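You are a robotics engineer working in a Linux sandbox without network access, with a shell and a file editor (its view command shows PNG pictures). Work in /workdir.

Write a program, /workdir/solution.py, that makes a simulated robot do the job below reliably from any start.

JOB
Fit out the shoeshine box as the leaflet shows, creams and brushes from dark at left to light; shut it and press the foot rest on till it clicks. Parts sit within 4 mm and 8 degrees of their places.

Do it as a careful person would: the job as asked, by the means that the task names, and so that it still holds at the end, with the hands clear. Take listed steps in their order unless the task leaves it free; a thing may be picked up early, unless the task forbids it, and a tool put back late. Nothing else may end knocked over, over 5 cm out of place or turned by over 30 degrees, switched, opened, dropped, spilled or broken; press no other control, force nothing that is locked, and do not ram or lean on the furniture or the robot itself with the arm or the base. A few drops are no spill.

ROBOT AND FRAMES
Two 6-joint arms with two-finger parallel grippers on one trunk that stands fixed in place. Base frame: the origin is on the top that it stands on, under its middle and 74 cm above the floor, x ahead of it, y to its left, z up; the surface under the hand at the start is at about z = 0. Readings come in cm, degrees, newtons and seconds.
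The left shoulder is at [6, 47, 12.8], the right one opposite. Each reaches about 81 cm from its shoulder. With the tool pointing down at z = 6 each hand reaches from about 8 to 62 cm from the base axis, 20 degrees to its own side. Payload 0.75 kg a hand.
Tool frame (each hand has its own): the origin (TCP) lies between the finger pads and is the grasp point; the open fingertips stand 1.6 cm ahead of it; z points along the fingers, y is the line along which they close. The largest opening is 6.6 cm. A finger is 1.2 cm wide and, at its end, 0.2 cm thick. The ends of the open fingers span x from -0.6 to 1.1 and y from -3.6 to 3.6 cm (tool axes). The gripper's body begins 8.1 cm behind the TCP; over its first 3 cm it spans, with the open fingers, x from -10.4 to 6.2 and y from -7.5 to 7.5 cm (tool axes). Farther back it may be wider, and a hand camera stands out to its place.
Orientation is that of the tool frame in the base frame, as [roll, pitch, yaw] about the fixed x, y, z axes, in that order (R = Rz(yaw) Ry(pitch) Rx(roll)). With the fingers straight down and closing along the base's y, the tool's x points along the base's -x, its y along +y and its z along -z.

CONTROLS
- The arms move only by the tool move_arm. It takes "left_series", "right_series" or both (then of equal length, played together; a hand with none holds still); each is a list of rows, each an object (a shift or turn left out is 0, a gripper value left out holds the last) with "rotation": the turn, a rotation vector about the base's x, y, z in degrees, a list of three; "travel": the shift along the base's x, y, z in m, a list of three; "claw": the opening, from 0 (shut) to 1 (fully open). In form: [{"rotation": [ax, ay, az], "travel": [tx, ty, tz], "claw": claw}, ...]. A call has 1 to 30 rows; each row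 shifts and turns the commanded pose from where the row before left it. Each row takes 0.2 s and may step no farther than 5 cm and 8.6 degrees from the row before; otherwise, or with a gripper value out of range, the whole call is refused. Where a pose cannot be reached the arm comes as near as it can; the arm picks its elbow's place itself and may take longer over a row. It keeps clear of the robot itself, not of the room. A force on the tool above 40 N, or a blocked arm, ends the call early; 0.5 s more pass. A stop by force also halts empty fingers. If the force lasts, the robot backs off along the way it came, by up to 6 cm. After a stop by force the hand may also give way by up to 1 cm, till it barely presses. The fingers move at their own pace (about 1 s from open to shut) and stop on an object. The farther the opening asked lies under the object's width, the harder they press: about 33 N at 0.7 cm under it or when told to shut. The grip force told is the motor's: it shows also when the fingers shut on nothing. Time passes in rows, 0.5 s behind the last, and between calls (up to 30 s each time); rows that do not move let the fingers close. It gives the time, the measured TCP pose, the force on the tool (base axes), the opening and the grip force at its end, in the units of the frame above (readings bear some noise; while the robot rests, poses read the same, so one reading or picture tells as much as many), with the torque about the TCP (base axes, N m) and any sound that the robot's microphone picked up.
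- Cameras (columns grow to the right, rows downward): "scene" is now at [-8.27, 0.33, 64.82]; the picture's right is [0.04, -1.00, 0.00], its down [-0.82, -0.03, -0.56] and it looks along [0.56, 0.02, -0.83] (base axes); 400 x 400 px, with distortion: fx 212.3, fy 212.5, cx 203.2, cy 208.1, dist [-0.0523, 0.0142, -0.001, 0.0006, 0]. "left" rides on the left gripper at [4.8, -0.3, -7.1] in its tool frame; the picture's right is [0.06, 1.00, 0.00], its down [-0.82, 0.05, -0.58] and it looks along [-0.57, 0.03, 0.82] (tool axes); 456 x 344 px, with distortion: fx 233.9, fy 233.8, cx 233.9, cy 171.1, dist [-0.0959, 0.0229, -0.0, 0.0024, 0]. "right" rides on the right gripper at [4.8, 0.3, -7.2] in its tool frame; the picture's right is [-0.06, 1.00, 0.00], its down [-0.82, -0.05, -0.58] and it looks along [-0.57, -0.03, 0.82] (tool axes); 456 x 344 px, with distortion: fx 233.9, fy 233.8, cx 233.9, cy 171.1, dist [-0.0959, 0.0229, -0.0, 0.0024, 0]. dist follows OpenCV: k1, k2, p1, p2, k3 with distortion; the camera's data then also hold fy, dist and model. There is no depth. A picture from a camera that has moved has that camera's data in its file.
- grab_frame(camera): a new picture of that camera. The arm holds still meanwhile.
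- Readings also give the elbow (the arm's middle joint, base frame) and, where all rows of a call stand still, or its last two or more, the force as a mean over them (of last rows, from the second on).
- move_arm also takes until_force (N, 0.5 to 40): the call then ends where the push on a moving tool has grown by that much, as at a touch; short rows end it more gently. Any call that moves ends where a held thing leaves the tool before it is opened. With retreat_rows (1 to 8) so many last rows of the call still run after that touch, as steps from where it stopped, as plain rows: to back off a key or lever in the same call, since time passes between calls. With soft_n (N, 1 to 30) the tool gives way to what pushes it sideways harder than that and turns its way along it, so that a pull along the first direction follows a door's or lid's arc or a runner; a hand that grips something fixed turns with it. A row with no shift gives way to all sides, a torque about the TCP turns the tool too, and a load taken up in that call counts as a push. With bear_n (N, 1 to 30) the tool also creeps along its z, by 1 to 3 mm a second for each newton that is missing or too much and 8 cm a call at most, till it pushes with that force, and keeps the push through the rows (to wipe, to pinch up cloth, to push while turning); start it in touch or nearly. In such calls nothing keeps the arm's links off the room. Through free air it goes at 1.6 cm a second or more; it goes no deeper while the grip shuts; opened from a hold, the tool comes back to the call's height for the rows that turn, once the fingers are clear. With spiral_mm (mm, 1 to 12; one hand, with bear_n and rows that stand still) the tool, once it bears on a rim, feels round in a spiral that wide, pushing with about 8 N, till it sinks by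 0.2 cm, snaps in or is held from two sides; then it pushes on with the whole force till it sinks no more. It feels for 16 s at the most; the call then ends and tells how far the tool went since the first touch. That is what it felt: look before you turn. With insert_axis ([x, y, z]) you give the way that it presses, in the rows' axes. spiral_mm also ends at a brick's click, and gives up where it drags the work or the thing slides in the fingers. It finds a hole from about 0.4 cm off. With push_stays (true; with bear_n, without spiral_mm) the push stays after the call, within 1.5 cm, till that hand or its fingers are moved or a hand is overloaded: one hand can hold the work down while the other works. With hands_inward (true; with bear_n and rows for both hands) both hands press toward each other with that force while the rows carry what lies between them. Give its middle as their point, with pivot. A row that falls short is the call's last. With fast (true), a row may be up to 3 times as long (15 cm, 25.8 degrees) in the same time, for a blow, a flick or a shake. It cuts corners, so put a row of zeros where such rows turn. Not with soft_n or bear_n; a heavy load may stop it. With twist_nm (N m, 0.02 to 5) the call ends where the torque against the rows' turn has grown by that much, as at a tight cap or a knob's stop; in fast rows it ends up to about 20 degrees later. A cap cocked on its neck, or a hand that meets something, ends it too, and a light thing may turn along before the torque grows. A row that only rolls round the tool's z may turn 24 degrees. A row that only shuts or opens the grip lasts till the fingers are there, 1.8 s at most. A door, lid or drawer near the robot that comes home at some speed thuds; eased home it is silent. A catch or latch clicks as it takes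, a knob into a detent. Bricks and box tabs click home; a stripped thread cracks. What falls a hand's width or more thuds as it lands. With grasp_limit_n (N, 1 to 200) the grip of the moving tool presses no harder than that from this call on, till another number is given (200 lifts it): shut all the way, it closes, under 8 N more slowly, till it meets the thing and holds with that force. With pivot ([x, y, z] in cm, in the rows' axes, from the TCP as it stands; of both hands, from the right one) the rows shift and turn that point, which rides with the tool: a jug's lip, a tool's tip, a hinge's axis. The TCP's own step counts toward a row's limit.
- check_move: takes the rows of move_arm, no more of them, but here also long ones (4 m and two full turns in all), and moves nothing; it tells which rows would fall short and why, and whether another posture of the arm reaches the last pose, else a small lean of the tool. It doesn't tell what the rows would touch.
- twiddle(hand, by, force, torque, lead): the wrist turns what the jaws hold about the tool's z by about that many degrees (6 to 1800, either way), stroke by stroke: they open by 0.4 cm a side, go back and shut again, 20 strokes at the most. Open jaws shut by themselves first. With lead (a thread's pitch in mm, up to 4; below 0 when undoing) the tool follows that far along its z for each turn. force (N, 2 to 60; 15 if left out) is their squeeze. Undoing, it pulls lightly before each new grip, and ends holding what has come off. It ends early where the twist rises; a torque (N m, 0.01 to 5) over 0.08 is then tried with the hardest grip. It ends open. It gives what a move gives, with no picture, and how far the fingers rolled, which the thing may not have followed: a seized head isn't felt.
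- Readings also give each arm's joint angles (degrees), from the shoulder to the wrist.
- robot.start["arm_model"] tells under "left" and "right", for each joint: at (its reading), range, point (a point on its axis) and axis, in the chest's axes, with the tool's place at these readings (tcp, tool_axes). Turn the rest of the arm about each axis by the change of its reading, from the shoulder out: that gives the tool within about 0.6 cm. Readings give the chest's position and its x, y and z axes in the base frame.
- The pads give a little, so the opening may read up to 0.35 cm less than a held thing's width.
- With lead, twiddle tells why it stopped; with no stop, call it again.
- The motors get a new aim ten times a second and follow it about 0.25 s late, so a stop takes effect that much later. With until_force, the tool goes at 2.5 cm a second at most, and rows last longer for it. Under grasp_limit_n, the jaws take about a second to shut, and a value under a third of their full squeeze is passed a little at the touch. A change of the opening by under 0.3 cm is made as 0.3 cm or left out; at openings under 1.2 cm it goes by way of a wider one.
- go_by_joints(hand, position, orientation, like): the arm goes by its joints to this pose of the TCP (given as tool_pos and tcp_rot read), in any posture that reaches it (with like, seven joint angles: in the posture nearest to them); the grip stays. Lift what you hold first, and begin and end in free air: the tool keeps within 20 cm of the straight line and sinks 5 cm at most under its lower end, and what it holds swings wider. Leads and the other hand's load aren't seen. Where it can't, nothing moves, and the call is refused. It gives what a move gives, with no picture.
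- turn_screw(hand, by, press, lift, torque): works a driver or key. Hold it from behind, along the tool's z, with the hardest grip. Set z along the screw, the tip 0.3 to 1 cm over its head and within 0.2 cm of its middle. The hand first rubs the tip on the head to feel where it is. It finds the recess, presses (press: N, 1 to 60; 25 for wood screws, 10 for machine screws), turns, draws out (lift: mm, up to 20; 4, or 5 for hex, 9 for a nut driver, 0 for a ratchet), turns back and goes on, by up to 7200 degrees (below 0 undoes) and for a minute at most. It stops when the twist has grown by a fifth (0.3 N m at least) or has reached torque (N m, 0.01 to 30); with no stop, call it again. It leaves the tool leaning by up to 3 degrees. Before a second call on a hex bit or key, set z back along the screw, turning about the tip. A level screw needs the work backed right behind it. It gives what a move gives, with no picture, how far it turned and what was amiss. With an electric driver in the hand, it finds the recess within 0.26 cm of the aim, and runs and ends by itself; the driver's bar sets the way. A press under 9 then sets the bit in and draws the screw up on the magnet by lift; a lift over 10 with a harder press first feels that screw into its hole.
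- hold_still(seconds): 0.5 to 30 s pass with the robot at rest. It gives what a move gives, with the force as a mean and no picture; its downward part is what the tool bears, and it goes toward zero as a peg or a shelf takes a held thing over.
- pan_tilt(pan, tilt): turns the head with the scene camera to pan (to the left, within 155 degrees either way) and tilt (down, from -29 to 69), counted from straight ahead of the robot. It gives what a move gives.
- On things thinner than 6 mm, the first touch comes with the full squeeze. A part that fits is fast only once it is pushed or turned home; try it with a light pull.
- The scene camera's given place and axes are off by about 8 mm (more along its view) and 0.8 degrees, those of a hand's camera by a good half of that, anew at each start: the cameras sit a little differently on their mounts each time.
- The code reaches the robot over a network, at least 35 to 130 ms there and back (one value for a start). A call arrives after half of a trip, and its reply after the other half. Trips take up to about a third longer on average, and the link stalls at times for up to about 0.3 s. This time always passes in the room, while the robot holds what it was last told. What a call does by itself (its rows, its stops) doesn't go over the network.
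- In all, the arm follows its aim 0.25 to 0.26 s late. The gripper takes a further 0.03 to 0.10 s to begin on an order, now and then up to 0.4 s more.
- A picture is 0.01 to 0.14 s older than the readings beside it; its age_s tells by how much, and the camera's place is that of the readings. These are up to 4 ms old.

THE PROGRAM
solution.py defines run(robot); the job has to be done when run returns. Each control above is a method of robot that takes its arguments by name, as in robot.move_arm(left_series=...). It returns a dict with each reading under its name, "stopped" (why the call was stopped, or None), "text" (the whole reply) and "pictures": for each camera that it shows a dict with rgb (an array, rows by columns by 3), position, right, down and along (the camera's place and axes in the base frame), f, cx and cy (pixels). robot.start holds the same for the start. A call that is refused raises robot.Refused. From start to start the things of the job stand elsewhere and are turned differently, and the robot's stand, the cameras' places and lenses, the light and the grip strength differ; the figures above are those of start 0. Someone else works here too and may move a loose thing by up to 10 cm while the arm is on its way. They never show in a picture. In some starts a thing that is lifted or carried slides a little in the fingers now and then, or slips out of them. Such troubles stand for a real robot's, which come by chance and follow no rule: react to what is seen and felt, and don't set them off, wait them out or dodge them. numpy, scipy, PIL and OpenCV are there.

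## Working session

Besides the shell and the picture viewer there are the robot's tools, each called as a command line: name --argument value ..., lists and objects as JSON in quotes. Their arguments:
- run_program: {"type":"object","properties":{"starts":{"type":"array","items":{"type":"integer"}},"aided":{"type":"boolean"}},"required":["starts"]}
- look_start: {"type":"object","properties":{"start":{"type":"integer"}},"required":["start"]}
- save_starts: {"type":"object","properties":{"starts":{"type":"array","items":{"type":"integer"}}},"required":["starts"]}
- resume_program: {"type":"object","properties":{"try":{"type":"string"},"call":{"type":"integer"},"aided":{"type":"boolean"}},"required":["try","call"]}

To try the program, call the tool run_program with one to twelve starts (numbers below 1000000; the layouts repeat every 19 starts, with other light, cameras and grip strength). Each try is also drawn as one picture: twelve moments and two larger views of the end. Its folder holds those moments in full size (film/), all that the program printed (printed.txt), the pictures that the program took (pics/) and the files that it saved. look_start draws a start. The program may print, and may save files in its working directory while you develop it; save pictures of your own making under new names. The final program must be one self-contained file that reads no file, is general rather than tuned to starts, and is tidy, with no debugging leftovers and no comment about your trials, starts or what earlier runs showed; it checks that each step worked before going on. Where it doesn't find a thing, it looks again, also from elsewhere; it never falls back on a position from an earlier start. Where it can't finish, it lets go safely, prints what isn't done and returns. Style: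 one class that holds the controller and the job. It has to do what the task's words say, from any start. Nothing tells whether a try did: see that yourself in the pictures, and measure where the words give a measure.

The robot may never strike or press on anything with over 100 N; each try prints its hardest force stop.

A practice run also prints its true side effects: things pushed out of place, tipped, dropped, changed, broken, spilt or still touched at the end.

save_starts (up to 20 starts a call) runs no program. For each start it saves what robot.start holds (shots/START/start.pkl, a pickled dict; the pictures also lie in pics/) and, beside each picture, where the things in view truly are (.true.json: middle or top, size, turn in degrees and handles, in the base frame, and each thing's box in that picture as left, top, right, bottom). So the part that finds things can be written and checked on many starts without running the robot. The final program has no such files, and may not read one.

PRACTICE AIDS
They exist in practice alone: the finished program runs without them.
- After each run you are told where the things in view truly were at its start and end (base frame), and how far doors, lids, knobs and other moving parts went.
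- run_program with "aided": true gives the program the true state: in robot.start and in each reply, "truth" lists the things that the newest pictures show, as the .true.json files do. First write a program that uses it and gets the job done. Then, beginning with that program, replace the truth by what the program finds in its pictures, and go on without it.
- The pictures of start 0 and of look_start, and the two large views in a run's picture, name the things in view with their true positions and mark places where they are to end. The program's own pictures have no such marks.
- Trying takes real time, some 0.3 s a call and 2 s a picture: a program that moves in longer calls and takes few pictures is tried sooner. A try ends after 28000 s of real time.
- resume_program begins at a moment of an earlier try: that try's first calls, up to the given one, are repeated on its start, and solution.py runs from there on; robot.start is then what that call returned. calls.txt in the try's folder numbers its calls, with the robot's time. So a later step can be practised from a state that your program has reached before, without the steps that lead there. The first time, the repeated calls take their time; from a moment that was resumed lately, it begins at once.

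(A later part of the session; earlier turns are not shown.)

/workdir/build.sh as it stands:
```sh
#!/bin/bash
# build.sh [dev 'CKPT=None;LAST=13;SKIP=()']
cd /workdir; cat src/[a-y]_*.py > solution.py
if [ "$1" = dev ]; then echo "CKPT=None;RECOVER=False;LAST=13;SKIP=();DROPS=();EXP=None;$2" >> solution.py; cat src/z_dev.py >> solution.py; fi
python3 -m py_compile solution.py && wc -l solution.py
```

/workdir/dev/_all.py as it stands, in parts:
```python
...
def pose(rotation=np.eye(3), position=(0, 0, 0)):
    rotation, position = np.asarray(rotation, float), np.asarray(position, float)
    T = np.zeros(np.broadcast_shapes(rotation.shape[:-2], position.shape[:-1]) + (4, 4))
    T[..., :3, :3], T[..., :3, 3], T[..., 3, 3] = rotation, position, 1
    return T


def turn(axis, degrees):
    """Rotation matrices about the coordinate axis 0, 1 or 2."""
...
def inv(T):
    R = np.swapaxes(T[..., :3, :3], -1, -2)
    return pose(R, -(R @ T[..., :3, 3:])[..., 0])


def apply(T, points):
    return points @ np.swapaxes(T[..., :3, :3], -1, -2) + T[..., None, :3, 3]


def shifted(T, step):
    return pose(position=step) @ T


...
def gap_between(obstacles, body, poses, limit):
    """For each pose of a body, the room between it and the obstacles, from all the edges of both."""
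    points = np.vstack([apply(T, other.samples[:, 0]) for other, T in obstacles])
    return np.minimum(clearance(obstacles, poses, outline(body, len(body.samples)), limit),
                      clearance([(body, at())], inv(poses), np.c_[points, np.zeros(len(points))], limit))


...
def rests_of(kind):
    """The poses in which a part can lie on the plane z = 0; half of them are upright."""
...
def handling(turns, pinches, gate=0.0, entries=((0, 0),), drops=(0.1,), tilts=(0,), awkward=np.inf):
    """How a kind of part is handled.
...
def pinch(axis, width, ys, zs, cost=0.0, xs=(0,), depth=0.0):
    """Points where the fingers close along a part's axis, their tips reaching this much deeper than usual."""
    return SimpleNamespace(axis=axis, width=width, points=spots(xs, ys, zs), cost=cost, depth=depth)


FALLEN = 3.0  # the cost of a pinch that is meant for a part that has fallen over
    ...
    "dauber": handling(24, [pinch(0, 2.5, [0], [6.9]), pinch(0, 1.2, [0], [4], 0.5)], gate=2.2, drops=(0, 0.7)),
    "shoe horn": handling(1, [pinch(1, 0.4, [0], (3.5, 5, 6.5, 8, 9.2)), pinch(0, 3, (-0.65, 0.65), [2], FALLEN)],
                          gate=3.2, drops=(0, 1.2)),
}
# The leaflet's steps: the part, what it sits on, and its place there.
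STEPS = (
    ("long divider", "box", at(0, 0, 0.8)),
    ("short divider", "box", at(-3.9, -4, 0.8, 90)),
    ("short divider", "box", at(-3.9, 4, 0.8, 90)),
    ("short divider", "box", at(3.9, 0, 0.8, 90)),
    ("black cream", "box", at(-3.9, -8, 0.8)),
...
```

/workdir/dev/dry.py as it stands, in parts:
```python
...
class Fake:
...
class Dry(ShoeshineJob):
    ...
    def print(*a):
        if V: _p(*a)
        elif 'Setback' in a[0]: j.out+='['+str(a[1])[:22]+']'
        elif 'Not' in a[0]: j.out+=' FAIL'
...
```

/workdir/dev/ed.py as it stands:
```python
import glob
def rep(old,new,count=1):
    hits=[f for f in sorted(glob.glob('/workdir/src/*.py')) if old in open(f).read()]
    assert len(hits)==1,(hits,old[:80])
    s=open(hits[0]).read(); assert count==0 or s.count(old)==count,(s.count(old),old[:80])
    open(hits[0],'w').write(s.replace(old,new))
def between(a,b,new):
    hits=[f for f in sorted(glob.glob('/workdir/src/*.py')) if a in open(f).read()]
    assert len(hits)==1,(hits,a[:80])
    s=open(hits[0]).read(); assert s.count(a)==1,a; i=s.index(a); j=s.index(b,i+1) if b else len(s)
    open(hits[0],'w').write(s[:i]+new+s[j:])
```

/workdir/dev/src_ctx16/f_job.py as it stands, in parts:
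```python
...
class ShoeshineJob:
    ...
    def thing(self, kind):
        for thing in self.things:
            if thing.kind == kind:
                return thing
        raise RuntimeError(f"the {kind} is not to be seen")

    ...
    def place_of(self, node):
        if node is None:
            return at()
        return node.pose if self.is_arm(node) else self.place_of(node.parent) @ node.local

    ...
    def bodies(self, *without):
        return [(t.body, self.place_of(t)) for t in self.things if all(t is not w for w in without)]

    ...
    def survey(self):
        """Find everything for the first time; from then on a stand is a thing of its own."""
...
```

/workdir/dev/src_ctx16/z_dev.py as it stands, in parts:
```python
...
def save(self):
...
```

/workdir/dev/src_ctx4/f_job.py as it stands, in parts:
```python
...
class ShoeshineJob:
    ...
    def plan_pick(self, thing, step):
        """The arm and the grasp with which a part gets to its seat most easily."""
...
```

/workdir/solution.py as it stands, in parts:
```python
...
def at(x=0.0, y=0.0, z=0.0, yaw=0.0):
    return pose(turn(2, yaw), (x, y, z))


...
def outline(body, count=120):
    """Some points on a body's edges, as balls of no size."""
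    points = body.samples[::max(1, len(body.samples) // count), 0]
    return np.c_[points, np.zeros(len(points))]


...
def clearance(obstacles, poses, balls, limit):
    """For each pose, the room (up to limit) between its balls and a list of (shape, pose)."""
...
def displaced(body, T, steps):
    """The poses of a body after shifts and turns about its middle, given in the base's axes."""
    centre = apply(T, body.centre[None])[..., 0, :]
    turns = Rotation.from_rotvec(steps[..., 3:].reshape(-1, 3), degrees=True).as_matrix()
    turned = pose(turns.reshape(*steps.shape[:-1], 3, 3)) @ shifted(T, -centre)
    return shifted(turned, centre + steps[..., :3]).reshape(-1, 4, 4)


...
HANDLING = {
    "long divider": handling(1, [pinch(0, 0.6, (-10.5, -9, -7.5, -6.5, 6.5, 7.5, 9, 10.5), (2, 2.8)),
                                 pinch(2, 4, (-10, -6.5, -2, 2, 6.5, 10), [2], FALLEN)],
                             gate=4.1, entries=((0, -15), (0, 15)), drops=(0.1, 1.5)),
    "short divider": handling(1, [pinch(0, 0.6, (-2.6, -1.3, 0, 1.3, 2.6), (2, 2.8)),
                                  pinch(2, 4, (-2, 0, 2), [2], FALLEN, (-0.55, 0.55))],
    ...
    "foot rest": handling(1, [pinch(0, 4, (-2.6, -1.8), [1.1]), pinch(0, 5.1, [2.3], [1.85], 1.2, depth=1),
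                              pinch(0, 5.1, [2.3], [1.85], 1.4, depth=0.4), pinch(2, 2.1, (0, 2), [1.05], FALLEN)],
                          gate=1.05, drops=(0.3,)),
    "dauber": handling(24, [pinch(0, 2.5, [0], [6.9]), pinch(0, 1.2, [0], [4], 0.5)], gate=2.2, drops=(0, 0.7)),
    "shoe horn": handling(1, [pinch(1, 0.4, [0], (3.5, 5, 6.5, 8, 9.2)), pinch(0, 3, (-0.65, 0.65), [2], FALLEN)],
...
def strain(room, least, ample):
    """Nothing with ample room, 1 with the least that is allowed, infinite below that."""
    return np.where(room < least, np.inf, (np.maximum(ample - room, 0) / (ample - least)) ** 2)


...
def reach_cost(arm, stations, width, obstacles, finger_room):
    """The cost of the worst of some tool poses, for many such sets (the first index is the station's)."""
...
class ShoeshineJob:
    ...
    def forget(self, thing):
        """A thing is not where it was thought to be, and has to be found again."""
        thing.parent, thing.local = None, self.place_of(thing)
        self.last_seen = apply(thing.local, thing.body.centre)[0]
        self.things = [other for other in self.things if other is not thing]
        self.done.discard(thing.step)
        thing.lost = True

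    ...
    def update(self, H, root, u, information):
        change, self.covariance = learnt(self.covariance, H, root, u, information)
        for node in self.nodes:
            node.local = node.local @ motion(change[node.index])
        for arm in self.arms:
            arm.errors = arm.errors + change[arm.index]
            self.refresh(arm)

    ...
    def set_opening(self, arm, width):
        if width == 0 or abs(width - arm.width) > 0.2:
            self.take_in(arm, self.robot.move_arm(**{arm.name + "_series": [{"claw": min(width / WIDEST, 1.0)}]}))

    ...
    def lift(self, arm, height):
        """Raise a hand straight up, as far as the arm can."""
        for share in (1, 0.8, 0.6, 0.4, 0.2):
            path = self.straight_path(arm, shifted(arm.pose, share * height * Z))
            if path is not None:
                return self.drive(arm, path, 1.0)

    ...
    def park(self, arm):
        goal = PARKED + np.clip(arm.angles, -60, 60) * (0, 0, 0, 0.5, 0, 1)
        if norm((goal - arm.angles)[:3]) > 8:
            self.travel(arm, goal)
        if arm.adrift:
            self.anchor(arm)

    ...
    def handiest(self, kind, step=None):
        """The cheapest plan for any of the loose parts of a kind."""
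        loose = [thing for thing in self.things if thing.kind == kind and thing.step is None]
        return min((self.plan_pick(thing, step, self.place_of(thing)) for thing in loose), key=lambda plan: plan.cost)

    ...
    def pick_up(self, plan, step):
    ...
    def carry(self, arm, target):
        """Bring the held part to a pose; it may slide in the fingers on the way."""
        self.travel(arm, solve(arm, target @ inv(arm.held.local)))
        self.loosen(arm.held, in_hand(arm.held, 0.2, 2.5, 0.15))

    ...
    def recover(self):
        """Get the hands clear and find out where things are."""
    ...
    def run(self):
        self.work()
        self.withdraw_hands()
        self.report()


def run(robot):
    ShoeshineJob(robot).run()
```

View /workdir/runs/052_start137/film.png

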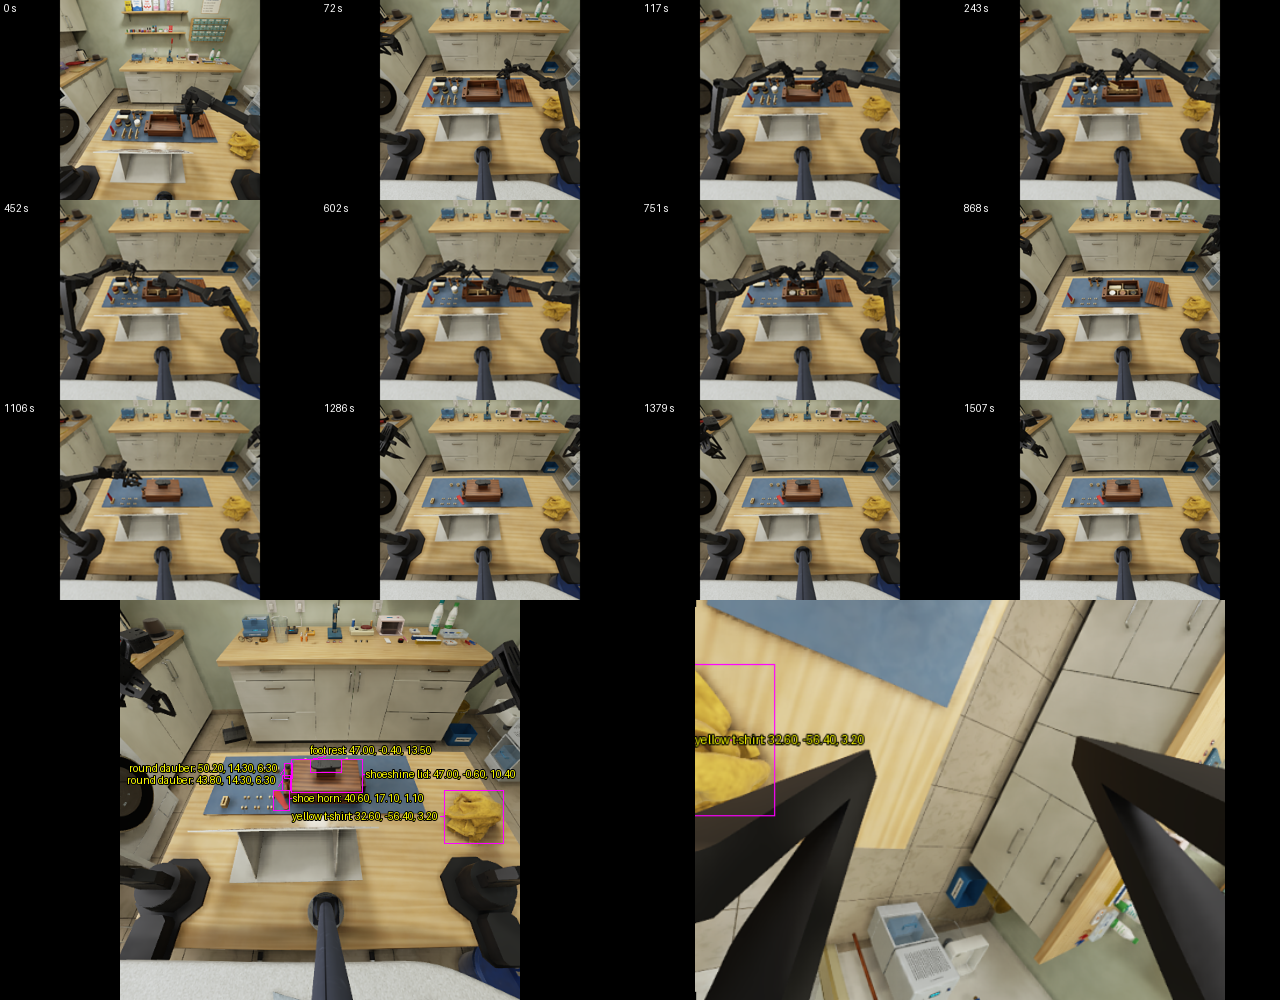

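```bash
cd /workdir && sed -n 260,480p src/h_skill.py
```

```text
    def deliver(self, thing, step):
        """Get a held part onto its seat, by way of the other hand if need be."""
        put_in = self.work_in if HANDLING[thing.kind].gate else self.lower
        for _ in range(7):
            release = self.release_for(thing, step)
            if release is None:
                self.hand_over(thing, step)
            elif self.line_up(thing, step, release) and put_in(thing, step, release):
                return self.let_go(thing, step, release)
        self.set_down(thing.parent, step)
        raise RuntimeError(f"no good hold on the {thing.kind}")

    def still_fits(self, thing, step, release, planned):
        """Whether the hand can go on with a part that may have slid in the fingers."""
        if not has_slid(thing, planned):
            return True
        arm = thing.parent
        stations = [self.aim(thing, step, release, height)[None] for height in (release[2, 3], self.rise_for(step))]
        return np.isfinite(reach_cost(arm, stations, arm.width + 0.3, self.bodies(thing), (-0.05, 0.6))[0])

    def line_up(self, thing, step, release):
        """Bring a part over its seat under both cameras; False if it has slid too far in the fingers."""
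        arm, rules, rise, drop = thing.parent, HANDLING[thing.kind], self.rise_for(step), release[2, 3]
        inward = np.sign(inv(STEPS[step][2])[1, 3]) * Y
        entry = min((shifted(release @ at(yaw=askew), shift * inward) for shift, askew in rules.entries),
                    key=lambda T: posture_cost(solve(arm, self.aim(thing, step, T, rise))))
        planned = thing.local
        self.park(arm.other)
        self.carry(arm, self.aim(thing, step, entry, rise) @ thing.local)
        self.watch(thing, step, [self.seat_of(step) @ shifted(release, (height - drop) * Z)
                                 for height in (max(rules.gate, drop) + 1, drop, rise)])
        self.check_scene()
        if not self.still_fits(thing, step, release, planned):
            return False
        if norm(twist(inv(self.place_of(thing)) @ self.seat_of(step) @ entry) / (0.4, 0.4, np.inf, 2, 2, 5)) > 1:
            self.glide(arm, self.aim(thing, step, entry, rise - 0.5))
        if np.any(rules.entries):
            self.glide(arm, self.aim(thing, step, entry, rules.gate + 1.4))
        return True

    def lower(self, thing, step, release):
        """Lower a part that has room around its seat; False if it has slid too far in the fingers."""
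        arm, drop, planned = thing.parent, release[2, 3], thing.local
        for height in (4, 1.3):
            self.glide(arm, self.aim(thing, step, release, drop + height))
            self.look_with_both(arm, thing)
            if not self.still_fits(thing, step, release, planned):
                return self.withdraw(thing, step)
        overhang = apply(self.place_of(thing), thing.body.centre) - apply(arm.pose, PINCH)
        self.settle(arm, shifted(self.aim(thing, step, release, drop + 0.1), SWING * overhang[0] * (1, 1, 0)))
        return True

    def withdraw(self, thing, step):
        """Lift a held part clear of its seat again."""
        self.lift(thing.parent, max(self.rise_for(step) - self.heights(thing, step).min(), 1))
        self.loosen(thing, self.stray(thing))
        self.look_with_both(thing.parent, thing)
        return False

    def work_in(self, thing, step, release):
        """Get a part into its groove or hole, or False if it slides; further tries aim a little to the side."""
        planned = thing.local
        for attempt in range(4):
            aside = turn(2, self.random.uniform(0, 360)) @ X * 0.06 * attempt
            if self.feel_in(thing, step, shifted(release, aside)):
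                return True
            if self.tilt(thing, step, release) > 8 or not self.still_fits(thing, step, release, planned):
                return self.withdraw(thing, step)
        self.withdraw(thing, step)
        raise RuntimeError(f"the {thing.kind} does not go in")

    def tilt(self, thing, step, release):
        return angle_between(self.place_of(thing)[:3, 2], (self.seat_of(step) @ release)[:3, 2])

    def feel_in(self, thing, step, release):
        """Wiggle a part down under a light push; tells whether it went in."""
        arm, gate, drop = thing.parent, HANDLING[thing.kind].gate, release[2, 3]
        self.glide(arm, self.aim(thing, step, release, gate + 1.5))
        self.look_with_both(arm, thing)
        if self.tilt(thing, step, release) > 8:
            return False
        self.glide(arm, self.aim(thing, step, release, gate + 1.0))
        self.nudge(arm, (self.aim(thing, step, release, gate + 0.6) - arm.pose)[:3, 3] * 0.7)
        push, stalls, inside, heights = 0.0, 0, False, self.heights(thing, step)
        while stalls < (2 if inside else 5) and not (inside and heights.mean() < drop + 0.35):
            depth = min(PUSH, max(heights.mean() - drop, 0) + (0.2 if inside else 0.8))
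            twirl = min(stalls, 2) * (-1) ** stalls * np.degrees(0.06 / max(*thing.body.half[:2], 2))
            self.wiggle(arm, self.aim(thing, step, release, heights.mean() - depth + push), twirl)
            progress = heights.mean() - self.heights(thing, step).mean()
            push, stalls = max(depth - progress, 0), stalls + (progress < 0.3)
            if not inside and (self.heights(thing, step).max() < gate + 0.35 or progress < 0.3):
                self.jostle(thing)
                self.look_with_both(arm, thing)
                if self.tilt(thing, step, release) > 8 or not thing.quality and stalls > 2:
                    return False
            heights = self.heights(thing, step)
            wedged = stalls > 1 and heights.max() < gate - 0.35 and heights.min() < gate - 1.2
            inside |= bool(thing.quality) and (heights.max() < max(gate - 0.65, 0.25) or wedged)
        if push > heights.mean() - drop + 0.3:
            self.nudge(arm, (push - heights.mean() + drop) * Z)
        self.jostle(thing)
        return inside

    def unsettle(self, thing, home=False):
        """A part that has been let go may have shifted; one in a groove or hole may stick, but stays once home."""
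        if HANDLING[thing.kind].gate:
            self.loosen(thing, (0.05 if home else 1) * spread((0.15, 0.15, 0.4, 1.5, 1.5, 1.5)))
        else:
            self.loosen(thing, spread((0.2, 0.2, 0.03, 0.3, 0.3, 2)))

    def let_go(self, thing, step, release):
        """Open the fingers and lift them clear; the part is expected to sink onto its seat."""
        arm, (_, support, place) = thing.parent, STEPS[step]
        clear = self.aim(thing, step, release, self.rise_for(step))
        local = inv(self.seat_of(step)) @ self.place_of(thing)
        slack = at(*local[:2, 3], 0, np.degrees(np.arctan2(local[1, 0], local[0, 0])))
        seated = place if HANDLING[thing.kind].gate else place @ slack
        opening = self.opening_for(arm.pose, arm.width + 0.1, self.bodies(thing))
        arm.held, thing.step = None, step
        self.reset(thing, self.thing(support), seated, np.zeros((6, 6)))
        self.unsettle(thing)
        self.set_opening(arm, opening)
        self.lift(arm, (clear - arm.pose)[2, 3])
        self.look_with_both(arm, thing)

    def point_at(self, thing, spot, depth):
        """Bring shut fingertips just over a spot of a thing; gives the arm, which has room to push this deep."""
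        leans = turn(2, np.arange(0, 360, 20))[:, None] @ turn(1, 180 - np.arange(0, 50, 7))
        leans = (leans.reshape(-1, 1, 3, 3) @ turn(2, np.arange(0, 360, 30))).reshape(-1, 3, 3)
        tools = pose(leans, apply(self.place_of(thing), spot)[0]) @ at(*-TIP)
        costs = np.array([reach_cost(arm, [shifted(tools, h * Z) for h in (0.8, 4)], 1, self.bodies(thing), (0.1, 1))
                          + posture_cost(solve(arm, shifted(tools, -depth * Z))) for arm in self.arms])
        costs += 0.05 * angle_between(leans[:, :, 2], -Z) + self.whim(costs)
        if np.isinf(costs.min()):
            raise RuntimeError(f"no way to press on the {thing.kind}")
        side, k = np.unravel_index(costs.argmin(), costs.shape)
        arm, tool = self.arms[side], inv(self.place_of(thing)) @ tools[k]
        self.draw_back(arm)
        self.park(arm.other)
        self.set_opening(arm, 2)
        self.travel(arm, solve(arm, shifted(self.place_of(thing) @ tool, 4 * Z)))
        self.look(arm.eye, thing)
        self.set_opening(arm, 0)
        for height in (1.5, 0.5):
            self.glide(arm, shifted(self.place_of(thing) @ tool, height * Z))
        return arm

    def press(self, thing, spot, depth):
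        """Push straight down on a spot of a thing, till it clicks or by some depth."""
        arm, pushed = self.point_at(thing, spot, depth), -0.5
        while pushed < depth and not self.clicked:
            self.nudge(arm, -0.5 * Z)
            pushed += 0.5
        self.nudge(arm, (pushed + 4) * Z)
        self.loosen(thing, spread((0.05, 0.05, 0.4, 1.5, 1.5, 0.5)))
        self.loosen(self.thing("box"), spread((0.15, 0.15, 0, 0, 0, 0.6)))

    # --------------------------------------------------------------- the job

    def offset(self, thing, step):
        """The shift of a part's middle from its place on a seat, and its turn."""
        turns = HANDLING[thing.kind].turns
        T = inv(self.seat_of(step)) @ self.place_of(thing) @ turns
        T = T[np.argmax(T[:, 0, 0])]
        T = T @ flip_toward(thing.body, T, at())
        return apply(T, thing.body.centre)[0] - thing.body.centre, twist(T)[3:] * (1, 1, len(turns) == 1)

    def misplacement(self, thing):
        """How far a part is off its seat, as a share of what is allowed."""
        shift, turned = self.offset(thing, thing.step)
        return max(norm(shift * (1, 1, 0.8)) / (0.45 if HANDLING[thing.kind].gate else 0.3), norm(turned) / 7)

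    def part_at(self, step):
        """The part that has been put on a step's seat or has fallen onto it, if any."""
        kind, support, _ = STEPS[step]
        for thing in [thing for thing in self.things if thing.kind == kind and thing.parent is None]:
            shift, turned = self.offset(thing, step)
            if norm(shift[:2]) < 0.8 and shift[2] < max(HANDLING[kind].gate - 0.3, 0.3) and norm(turned) < 12:
                base, thing.step = self.thing(support), step
                self.reset(thing, base, inv(self.place_of(base)) @ thing.local, 0.1 * self.stray(thing))
        return next((thing for thing in self.things if thing.step == step), None)

    def sits_well(self, thing):
        """Whether a part is seen on its seat; if not at once, it is looked at from elsewhere."""
        sights = 0
        for attempt in range(3):
            sights += bool(thing.quality)
            if thing.quality and self.misplacement(thing) < 1:
                return True
            if attempt < 2:
                self.unsettle(thing)
                self.go_and_see(self.seat_of(thing.step)[:3, 3] + thing.body.centre, thing)
        if not sights:
            self.forget(thing)
            raise RuntimeError(f"the {thing.kind} is not on its seat")
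        return self.misplacement(thing) < 1

    def see_home(self, thing):
        """Check a part that has been let go; press it down if it sticks, or if it has to click."""
        well = self.sits_well(thing)
        heights = self.heights(thing, thing.step)
        if thing.kind == "foot rest" and heights.max() < 0.9:
            if not self.clicked:
                self.press(thing, np.array([0, 0, 2.1]), 5.5)
            if not self.clicked:
                raise RuntimeError("the foot rest has not clicked")
            well = True
        elif not well and heights.mean() > 0.3 and heights.max() < HANDLING[thing.kind].gate - 0.1:
            end = foot_corners(thing.body)[heights.argmax()] * (0, 0.5 * ("divider" in thing.kind), 0)
            self.press(thing, end + 2 * thing.body.centre * Z, heights.max() + 1.5)
            thing.quality = None
            well = self.sits_well(thing)
        off = self.misplacement(thing)
        if well or self.setbacks >= 2 * off:
            return
        if off > 3 or np.isfinite(self.plan_pick(thing, thing.step, self.place_of(thing)).cost):
            thing.step = None
            raise RuntimeError(f"the {thing.kind} does not sit right")

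    def inspect(self, steps):
        """Look the parts of some steps over once more; a step whose part has shifted is taken up again."""
```

```bash
cd /workdir && grep -n "def rests_of" -B2 -A22 src/*.py | cut -d- -f3- ; grep -n "def bodies" -A3 src/f_job.py; cat > dev/fall.py <<'EOF'
# fall.py STEP[,STEP] N : share of fallen poses near the box that cannot be picked
src=open('/workdir/dev/dry.py').read().split('_p=print')[0]
exec(src)
def scene(step,n=4):
    j=Dry(Fake(n)); j.n=n; j.out=''; j.pics=0; j.room=[9,0,9,0]; j.now=0; j.pressing=False; j.survey()
    for s,(kind,support,place) in enumerate(STEPS[:step]):
        t=next(t for t in j.things if t.kind==kind and t.step is None); t.step=s; t.parent=j.thing(support); t.local=place
    return j,next(t for t in j.things if t.kind==STEPS[step][0] and t.step is None)
def falls(j,t,N,seed=0):
    r=np.random.default_rng(seed); M=3000
    P=shifted(pose(turn(2,r.uniform(0,360,M)))@r.choice(rests_of(t.kind),M),np.c_[r.uniform(36,62,M),r.uniform(-26,34,M),np.full(M,.9)])
    obs=j.bodies(t)[2:]
    g=gap_between(obs,t.body,P,3); c=apply(inv(j.place_of(j.thing('box')))@P,t.body.centre)[:,0]
    inside=(np.abs(c[:,0])<8.4)&(np.abs(c[:,1])<12.9)
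    return P[(g>0.02)&~inside][:N],g[(g>0.02)&~inside][:N]
if __name__=='__main__':
  for step in map(int,sys.argv[1].split(',')):
    j,t=scene(step); P,g=falls(j,t,int(sys.argv[2])); t0=time.time()
    c=np.array([j.plan_pick(t,None,T).cost for T in P]); bad=np.isinf(c)
    print(step,t.kind,'no pick %d/%d'%(bad.sum(),len(P)),'| gap<1: %d/%d'%(bad[g<1].sum(),(g<1).sum()),'%.0fs'%(time.time()-t0),flush=True)
    if V:
        for T,x in zip(P[bad],g[bad]): print('   ',apply(T,t.body.centre)[0].round(1),'zaxis',T[:3,2].round(1),'gap %.1f'%x)
EOF
(python3 dev/fall.py 13,0,1,3,10 80 > /tmp/a.txt 2>&1 & python3 dev/fall.py 7,8,4,11,12 60 > /tmp/b.txt 2>&1; wait); cat /tmp/a.txt /tmp/b.txt
```

```text
@lru_cache(maxsize=None)
src/d_find.py:132:def rests_of(kind):
    """The poses in which a part can lie on the plane z = 0; half of them are upright."""
    body = SHAPES[kind]
    planes = np.unique(np.round(ConvexHull(body.corners).equations, 3) + 0.0, axis=0)
    gaps = planes[:, :3] @ body.centre + planes[:, 3]
    feet = body.centre - gaps[:, None] * planes[:, :3]
    outside = (feet @ planes[:, :3].T + planes[:, 3] + 0.01 > 0).sum(1) > 1
    rests = [pose(Rotation.align_vectors(-Z, plane[:3])[0].as_matrix(), -plane[3] * Z) for plane in planes[~outside]]
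    return np.array(rests + [at()] * len(rests))


def displaced(body, T, steps):
    """The poses of a body after shifts and turns about its middle, given in the base's axes."""
    centre = apply(T, body.centre[None])[..., 0, :]
    turns = Rotation.from_rotvec(steps[..., 3:].reshape(-1, 3), degrees=True).as_matrix()
    turned = pose(turns.reshape(*steps.shape[:-1], 3, 3)) @ shifted(T, -centre)
    return shifted(turned, centre + steps[..., :3]).reshape(-1, 4, 4)


def turned_round(body, T):
    return displaced(body, T, np.array([0, 0, 0, 0, 0, 180]))[0]


181:    def bodies(self, *without):
182-        return [(t.body, self.place_of(t)) for t in self.things if all(t is not w for w in without)]
183-
184-    def arm_bodies(self, arm, grown=0.0):
7 black brush no pick 10/60 | gap<1: 8/39 21s
8 cream brush no pick 8/60 | gap<1: 7/34 21s
4 black cream no pick 6/60 | gap<1: 4/36 71s
11 dauber no pick 4/60 | gap<1: 1/11 43s
12 dauber no pick 4/60 | gap<1: 1/11 43s
```

```bash
cd /workdir && cat /tmp/a.txt; V=1 python3 dev/fall.py 13 80
```

```text
13 shoe horn no pick 5/80 | gap<1: 2/18 24s
    [65.1 -0.6  1.1] zaxis [1.  0.1 0. ] gap 3.0
    [57.8  0.8  6.2] zaxis [0. 0. 1.] gap 0.8
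    [60.1 -7.5  2.2] zaxis [ 0.7  0.7 -0.1] gap 0.6
    [61.1 -4.   6.2] zaxis [0. 0. 1.] gap 3.0
    [66.9 -7.2  1.1] zaxis [1.  0.1 0. ] gap 1.0
```

```bash
cd /workdir && free -g | head -2; sed -i 's/M=3000/M=500/' dev/fall.py; (V=1 python3 dev/fall.py 0,1,3,10 60 > /tmp/a.txt 2>&1 & V=1 python3 dev/fall.py 7,8,5 60 > /tmp/b.txt 2>&1; wait); cat /tmp/a.txt /tmp/b.txt
cat > /tmp/h.py <<'EOF'
__name__='x'
exec(open('/workdir/dev/fall.py').read())
j,t=scene(13)
for R in rests_of('shoe horn'):
    if abs(R[2,1])<.9: continue
    a=np.degrees(np.arctan2(R[1,2],R[0,2]))
    for yaw in (33,213,-57,123):
        T=pose(turn(2,yaw-a))@R; T=shifted(T,np.array([40.6,17.1,1.1])-apply(T,t.body.centre)[0])
        print(yaw,'gap %.2f'%gap_between(j.bodies(t)[2:],t.body,T[None],3)[0],'pick',j.plan_pick(t,None,T).cost,'way',j.plan_pick(t,13,T).cost)
    break
EOF
python3 /tmp/h.py; python3 - <<'EOF'
from PIL import Image
im=Image.new('RGB',(1368,688))
for i,n in enumerate(['774_left','778_left','784_left','749_left','751_left','747_left']): im.paste(Image.open(f'/workdir/runs/052_start137/pics/{n}.png'),(i%3*456,i//3*344))
im.save('/workdir/pics/m.png')
EOF
```

```text
               total        used        free      shared  buff/cache   available
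Mem:               3           0           3           0           0           3
0 long divider no pick 3/42 | gap<1: 3/26 16s
    [59.6 27.4  2.9] zaxis [0. 0. 1.] gap 0.4
    [58.2 14.8  2.9] zaxis [0. 0. 1.] gap 0.6
    [59.6  8.6  2.9] zaxis [ 0. -0. -1.] gap 0.2
1 short divider no pick 20/60 | gap<1: 10/41 26s
    [61.8  3.5  2.9] zaxis [0. 0. 1.] gap 2.1
    [59.9 21.   2.9] zaxis [0. 0. 1.] gap 0.7
    [57.2 23.7  2.9] zaxis [0. 0. 1.] gap 0.6
    [ 60.2 -13.6   2.9] zaxis [0. 0. 1.] gap 2.0
    [61.8 -5.9  2.9] zaxis [0. 0. 1.] gap 0.9
    [58.6 -3.9  2.9] zaxis [ 0. -0. -1.] gap 1.7
    [ 56.  -13.6   2.9] zaxis [0. 0. 1.] gap 0.0
    [49.9 33.6  2.9] zaxis [0. 0. 1.] gap 0.2
    [59.1 -1.6  2.9] zaxis [0. 0. 1.] gap 1.0
    [59.3 14.1  1.2] zaxis [ 0.7 -0.7  0. ] gap 0.4
    [61.7 -0.7  1.2] zaxis [0.9 0.5 0. ] gap 2.9
    [61.1  4.3  2.9] zaxis [0. 0. 1.] gap 0.9
    [36.7 -3.9  2.9] zaxis [0. 0. 1.] gap 1.3
    [57.3 -7.9  4.4] zaxis [-0.3 -1.   0. ] gap 1.1
    [58.2  8.5  2.9] zaxis [ 0. -0. -1.] gap 2.1
    [52.7 22.1  2.9] zaxis [0. 0. 1.] gap 0.5
    [60.4 -0.3  2.9] zaxis [0. 0. 1.] gap 1.5
    [59.7  2.2  2.9] zaxis [0. 0. 1.] gap 0.8
    [57.   5.3  4.4] zaxis [-0.2 -1.   0. ] gap 0.8
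    [58.2  0.6  2.9] zaxis [0. 0. 1.] gap 2.4
3 short divider no pick 19/60 | gap<1: 10/42 28s
    [61.8  3.5  2.9] zaxis [0. 0. 1.] gap 2.1
    [59.9 21.   2.9] zaxis [0. 0. 1.] gap 0.7
    [57.2 23.7  2.9] zaxis [0. 0. 1.] gap 0.6
    [ 60.2 -13.6   2.9] zaxis [0. 0. 1.] gap 2.0
    [61.8 -5.9  2.9] zaxis [0. 0. 1.] gap 0.9
    [58.6 -3.9  2.9] zaxis [ 0. -0. -1.] gap 1.7
    [ 56.  -13.6   2.9] zaxis [0. 0. 1.] gap 0.0
    [49.9 33.6  2.9] zaxis [0. 0. 1.] gap 0.2
    [59.1 -1.6  2.9] zaxis [0. 0. 1.] gap 1.0
    [59.3 14.1  1.2] zaxis [ 0.7 -0.7  0. ] gap 0.4
    [61.7 -0.7  1.2] zaxis [0.9 0.5 0. ] gap 2.9
    [61.1  4.3  2.9] zaxis [0. 0. 1.] gap 0.9
    [36.7 -3.9  2.9] zaxis [0. 0. 1.] gap 1.3
    [57.3 -7.9  4.4] zaxis [-0.3 -1.   0. ] gap 1.1
    [58.2  8.5  2.9] zaxis [ 0. -0. -1.] gap 2.1
    [52.7 22.1  2.9] zaxis [0. 0. 1.] gap 0.5
    [60.4 -0.3  2.9] zaxis [0. 0. 1.] gap 1.5
    [59.7  2.2  2.9] zaxis [0. 0. 1.] gap 0.8
    [57.   5.3  4.4] zaxis [-0.2 -1.   0. ] gap 0.8
10 foot rest no pick 7/60 | gap<1: 5/16 18s
    [61.8  3.5  2.2] zaxis [0. 0. 1.] gap 0.5
    [59.7 13.5  2.2] zaxis [0. 0. 1.] gap 0.5
    [ 60.2 -13.6   2.2] zaxis [0. 0. 1.] gap 0.1
    [ 58.  -21.5   3.2] zaxis [-0.7 -0.6  0.3] gap 2.7
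    [36.1  7.   2.2] zaxis [0. 0. 1.] gap 0.1
    [61.2 -1.1  3.2] zaxis [0.9 0.4 0. ] gap 3.0
    [56.1 15.6  3.2] zaxis [-0.6 -0.8  0. ] gap 1.0
7 black brush no pick 10/60 | gap<1: 8/38 21s
    [61.8  3.5  2.6] zaxis [0. 0. 1.] gap 0.5
    [52.3 21.9  2.6] zaxis [ 0.  0. -1.] gap 0.7
    [61.4 -0.8  2.8] zaxis [0.9 0.5 0.2] gap 2.2
    [58.2  8.5  2.6] zaxis [ 0. -0. -1.] gap 0.3
    [58.2  0.6  2.6] zaxis [0. 0. 1.] gap 0.6
    [61.2  2.   2.6] zaxis [0. 0. 1.] gap 1.0
    [ 59.1 -12.5   2.8] zaxis [-0.9 -0.3  0.2] gap 0.2
    [58.5  2.4  2.6] zaxis [0. 0. 1.] gap 0.5
    [59.6  8.6  2.6] zaxis [ 0. -0. -1.] gap 0.4
    [61.1 -6.7  2.6] zaxis [0. 0. 1.] gap 1.1
8 cream brush no pick 7/60 | gap<1: 6/31 20s
    [61.8  3.5  2.6] zaxis [0. 0. 1.] gap 0.5
    [61.4 -0.8  2.8] zaxis [0.9 0.5 0.2] gap 2.2
    [58.2  8.5  2.6] zaxis [ 0. -0. -1.] gap 0.3
    [58.2  0.6  2.6] zaxis [0. 0. 1.] gap 0.6
    [61.2  2.   2.6] zaxis [0. 0. 1.] gap 1.0
    [ 59.1 -12.5   2.8] zaxis [-0.9 -0.3  0.2] gap 0.2
    [58.5  2.4  2.6] zaxis [0. 0. 1.] gap 0.5
5 brown cream no pick 9/60 | gap<1: 3/22 70s
    [58.6 -3.9  3.5] zaxis [ 0. -0. -1.] gap 0.8
    [59.1 -1.6  3.5] zaxis [0. 0. 1.] gap 1.4
    [62.5 -1.4  3.2] zaxis [1.  0.1 0. ] gap 3.0
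    [62.7  0.9  3.2] zaxis [0.9 0.5 0. ] gap 3.0
    [59.7  2.2  3.5] zaxis [0. 0. 1.] gap 1.9
    [58.2  0.6  3.5] zaxis [0. 0. 1.] gap 0.5
    [58.8 -2.2  3.5] zaxis [0. 0. 1.] gap 1.1
    [59.6 -3.6  3.2] zaxis [0.5 0.9 0. ] gap 1.0
    [58.5  2.4  3.5] zaxis [0. 0. 1.] gap 0.8Traceback (most recent call last):
  File "/tmp/h.py", line 2, in <module>
    exec(open('/workdir/dev/fall.py').read())
    ~~~~^^^^^^^^^^^^^^^^^^^^^^^^^^^^^^^^^^^^^
  File "<string>", line 3, in <module>
  File "<string>", line 2, in <module>
  File "<string>", line 5, in <module>
ModuleNotFoundError: No module named 'zoom'
```

View /workdir/pics/m.png

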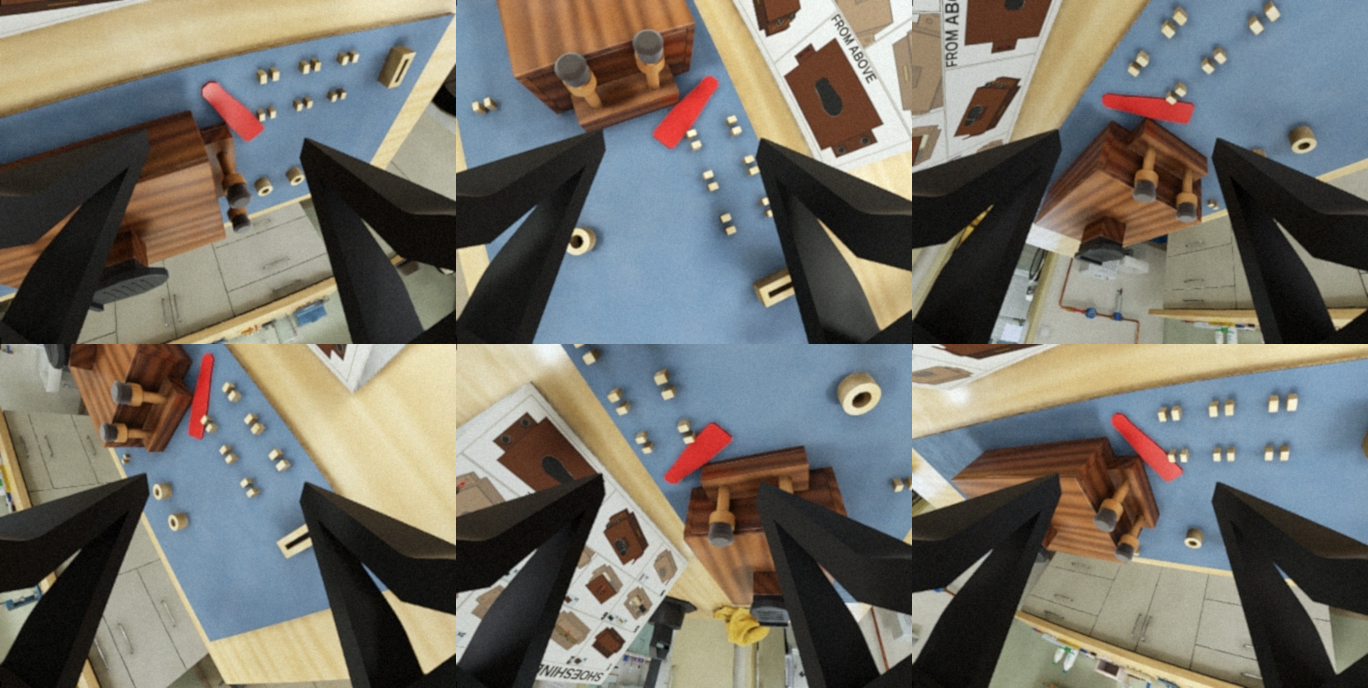

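```bash
cd /workdir; mv /tmp/h.py dev/h1.py; python3 dev/h1.py; python3 - <<'EOF'
exec(open('dev/ed.py').read())
rep('''    "shoe horn": handling(1, [pinch(1, 0.4, [0], (3.5, 5, 6.5, 8, 9.2)), pinch(0, 3, (-0.65, 0.65), [2], FALLEN)],
                          gate=3.2, drops=(0, 1.2)),
''','''    "shoe horn": handling(1, [pinch(1, 0.4, [0], (3.5, 5, 6.5, 8, 9.2)),
                              *(pinch(0, width, (-0.65, 0.65), [z], FALLEN + extra)
                                for z, width, extra in ((2, 3, 0), (0.8, 3, 0.7), (4.5, 2.8, 1), (6.5, 2.45, 1),
                                                        (8.5, 2.1, 1.3)))],
                          gate=3.2, drops=(0, 1.2)),
''')
EOF
echo after; python3 dev/h1.py
```

```text
33 gap 0.13 pick inf way inf
213 gap 0.10 pick inf way inf
-57 gap -0.40 pick 8.09926379042098 way 10.699263790420982
123 gap -0.40 pick inf way inf
after
33 gap 0.13 pick 8.213817354684188 way 10.813817354684186
213 gap 0.10 pick 8.566430293476955 way 11.166430293476955
-57 gap -0.40 pick 7.092572818648826 way 9.69384345764896
123 gap -0.40 pick 7.160096825392191 way 10.052187526215617
```

```bash
cd /workdir && cat > dev/fall2.py <<'EOF'
# fall2.py STEP N [old]: lying poses within reach and close to something
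__name__='x'
exec(open('/workdir/dev/fall.py').read())
step=int(sys.argv[1]); kind=STEPS[step][0]
if len(sys.argv)>3: exec(sys.argv[3])
j,t=scene(step); out=[]
for seed in range(12):
    P,g=falls(j,t,500,seed); c=apply(P,t.body.centre)[:,0]
    k=(np.abs(P[:,2,2])<.5)&(c[:,0]<57)&(c[:,0]>35)&(g<1.5)&((np.abs(P[:,2,1])>.9) if 'horn' in kind else (np.abs(P[:,2,0])>.9) if 'divider' in kind else True)
    out+=list(P[k])
P=out[:int(sys.argv[2])]; c=np.array([j.plan_pick(t,None,T).cost for T in P]); bad=np.isinf(c)
print(kind,'no pick %d/%d'%(bad.sum(),len(P)),'median cost %.1f'%np.median(c))
if V:
    for T in np.array(P)[bad]: print('   ',apply(T,t.body.centre)[0].round(1),'zaxis',T[:3,2].round(1))
EOF
(python3 dev/fall2.py 13 80 'HANDLING[kind].pinches=HANDLING[kind].pinches[:2]' > /tmp/a.txt 2>&1 & V=1 python3 dev/fall2.py 13 80 > /tmp/b.txt 2>&1; wait); cat /tmp/a.txt /tmp/b.txt
(python3 dev/fall2.py 12 80 > /tmp/a.txt 2>&1 & V=1 python3 dev/fall2.py 12 80 'HANDLING[kind].pinches+=[pinch(0,1.2,[0],(1,2.5),FALLEN)]' > /tmp/b.txt 2>&1; wait); cat /tmp/a.txt /tmp/b.txt
(V=1 python3 dev/fall2.py 2 80 > /tmp/a.txt 2>&1 & V=1 python3 dev/fall2.py 10 60 > /tmp/b.txt 2>&1; wait); cat /tmp/a.txt /tmp/b.txt
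```

```text
shoe horn no pick 8/80 median cost 5.2
shoe horn no pick 3/80 median cost 5.0
    [62.7 -6.5  1.1] zaxis [ 0.9 -0.5  0. ]
    [37.  -3.7  1.1] zaxis [-0. -1.  0.]
    [35.9  4.8  1.1] zaxis [-0.2 -1.   0. ]
dauber no pick 3/80 median cost 0.5
dauber no pick 2/80 median cost 0.5
    [60.4 -5.7  2. ] zaxis [0.8 0.5 0.1]
    [58.7  2.8  2. ] zaxis [0.5 0.9 0.1]
short divider no pick 3/27 median cost 5.3
    [ 39.7 -16.5   1.2] zaxis [0.5 0.9 0. ]
    [59.2 11.2  1.2] zaxis [ 0.9 -0.5  0. ]
    [58.8 11.8  1.2] zaxis [1.  0.3 0. ]
foot rest no pick 9/60 median cost 3.0
    [35.1  1.5  3.2] zaxis [-0.8  0.4  0.3]
    [51.5 24.7  3.2] zaxis [-0.9 -0.3  0.3]
    [52.  21.5  3.2] zaxis [-1.   0.2  0. ]
    [36.4 -7.8  3.2] zaxis [-0.9 -0.1  0.3]
    [48.8 18.3  3.2] zaxis [0.2 0.9 0.3]
    [ 46.3 -19.4   3.2] zaxis [-0.4 -0.9  0.3]
    [ 51.  -19.1   3.2] zaxis [-0.2 -0.9  0.3]
    [36.2  0.8  3.2] zaxis [-1.  -0.3  0. ]
    [35.1  4.2  3.2] zaxis [-0.9  0.3  0.3]
```

```bash
cd /workdir && sed -i 's/c=apply(P,t.body.centre)\[:,0\]/c=apply(P,t.body.centre[None])[:,0]/' dev/fall2.py && sed -i "s/@P,t.body.centre)\[:,0\]/@P,t.body.centre[None])[:,0]/" dev/fall.py
(V=1 python3 dev/fall2.py 10 60 > /tmp/a.txt 2>&1 & V=1 python3 dev/fall2.py 10 60 'HANDLING[kind].pinches[-1]=pinch(2,2.1,(0,2),[1.05],FALLEN,(-1.1,0,1.1))' > /tmp/b.txt 2>&1; wait); cat /tmp/a.txt /tmp/b.txt
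(V=1 python3 dev/fall2.py 7 60 > /tmp/a.txt 2>&1 & V=1 python3 dev/fall2.py 5 50 > /tmp/b.txt 2>&1; wait); cat /tmp/a.txt /tmp/b.txt
```

```text
foot rest no pick 9/60 median cost 3.0
    [56.1 15.6  3.2] zaxis [-0.6 -0.8  0. ]
    [35.1  1.5  3.2] zaxis [-0.8  0.4  0.3]
    [51.5 24.7  3.2] zaxis [-0.9 -0.3  0.3]
    [52.  21.5  3.2] zaxis [-1.   0.2  0. ]
    [36.4 -7.8  3.2] zaxis [-0.9 -0.1  0.3]
    [48.8 18.3  3.2] zaxis [0.2 0.9 0.3]
    [ 46.3 -19.4   3.2] zaxis [-0.4 -0.9  0.3]
    [ 51.  -19.1   3.2] zaxis [-0.2 -0.9  0.3]
    [36.2  0.8  3.2] zaxis [-1.  -0.3  0. ]
foot rest no pick 3/60 median cost 3.0
    [56.1 15.6  3.2] zaxis [-0.6 -0.8  0. ]
    [36.4 -7.8  3.2] zaxis [-0.9 -0.1  0.3]
    [36.2  0.8  3.2] zaxis [-1.  -0.3  0. ]
black brush no pick 0/60 median cost 0.2
brown cream no pick 1/50 median cost 0.0
    [56.9 17.3  3.2] zaxis [ 1. -0.  0.]
```

```bash
cd /workdir && python3 - <<'EOF'
exec(open('dev/ed.py').read())
rep('''    "shoe horn": handling(1, [pinch(1, 0.4, [0], (3.5, 5, 6.5, 8, 9.2)),
                              *(pinch(0, width, (-0.65, 0.65), [z], FALLEN + extra)
                                for z, width, extra in ((2, 3, 0), (0.8, 3, 0.7), (4.5, 2.8, 1), (6.5, 2.45, 1),
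                                                        (8.5, 2.1, 1.3)))],
                          gate=3.2, drops=(0, 1.2)),
''','''    "shoe horn": handling(1, [pinch(1, 0.4, [0], (3.5, 5, 6.5, 8, 9.2)), pinch(0, 3, (-0.65, 0.65), [2], FALLEN),
                              *(pinch(0, width, (-0.65, 0.65), [z], FALLEN + 1)
                                for z, width in ((0.8, 3), (4.5, 2.8), (6.5, 2.45), (8.5, 2.1)))],
                          gate=3.2, drops=(0, 1.2)),
''')
rep('''                              pinch(0, 5.1, [2.3], [1.85], 1.4, depth=0.4), pinch(2, 2.1, (0, 2), [1.05], FALLEN)],
''','''                              pinch(0, 5.1, [2.3], [1.85], 1.4, depth=0.4),
                              pinch(2, 2.1, (0, 2), [1.05], FALLEN, (-1.1, 0, 1.1))],
''')
EOF
cat > dev/exp_horn.py <<'EOF'
s.recover(); s.done.update(range(13)); s.inspections=[]; s.now=13
t=s.pick_up(s.handiest('shoe horn',13),13); arm=t.parent; r=s.robot.rng; M=4000
flat=[R for R in rests_of('shoe horn') if abs(R[2,1])>.9]
parts=shifted(pose(turn(2,r.uniform(0,360,M)))@at()@r.choice(flat,M),np.c_[r.uniform(43,47,M),r.uniform(19,22,M),np.full(M,4.5)])
parts=displaced(t.body,parts[:,None],np.c_[np.zeros((M,3)),r.normal(size=(M,2))*30,np.zeros(M)][:,None]) if 0 else pose(Rotation.from_rotvec(np.c_[r.normal(size=(M,2))*25,np.zeros(M)],degrees=True).as_matrix()@parts[:,:3,:3],parts[:,:3,3])
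parts=shifted(parts,np.c_[r.uniform(42,45,M),r.uniform(19.5,21.5,M),np.full(M,6.)]-apply(parts,t.body.centre[None])[:,0])
c=reach_cost(arm,[parts@inv(t.local)],3,s.bodies(t),(.5,1.5))+strain(clearance(s.bodies(t),parts,outline(t.body,40),3),.8,1.5)+2*np.abs(parts[:,2,2])
s.park(arm.other); s.carry(arm,parts[c.argmin()]); arm.held=None; s.forget(t); s.set_opening(arm,5); s.lift(arm,6)
H=HANDLING['shoe horn']; k=int(r.integers(3,6)); H.pinches[1].cost+=6
for i in range(2,6): H.pinches[i].cost+=3*(i!=k)
P('PREFER',H.pinches[k].points)
for f in (grasps,all_grasps,sharing_row): f.cache_clear()
s.run()
EOF
./build.sh dev 'EXP="/workdir/dev/exp_horn.py"'
```

```text
2517 solution.py
```

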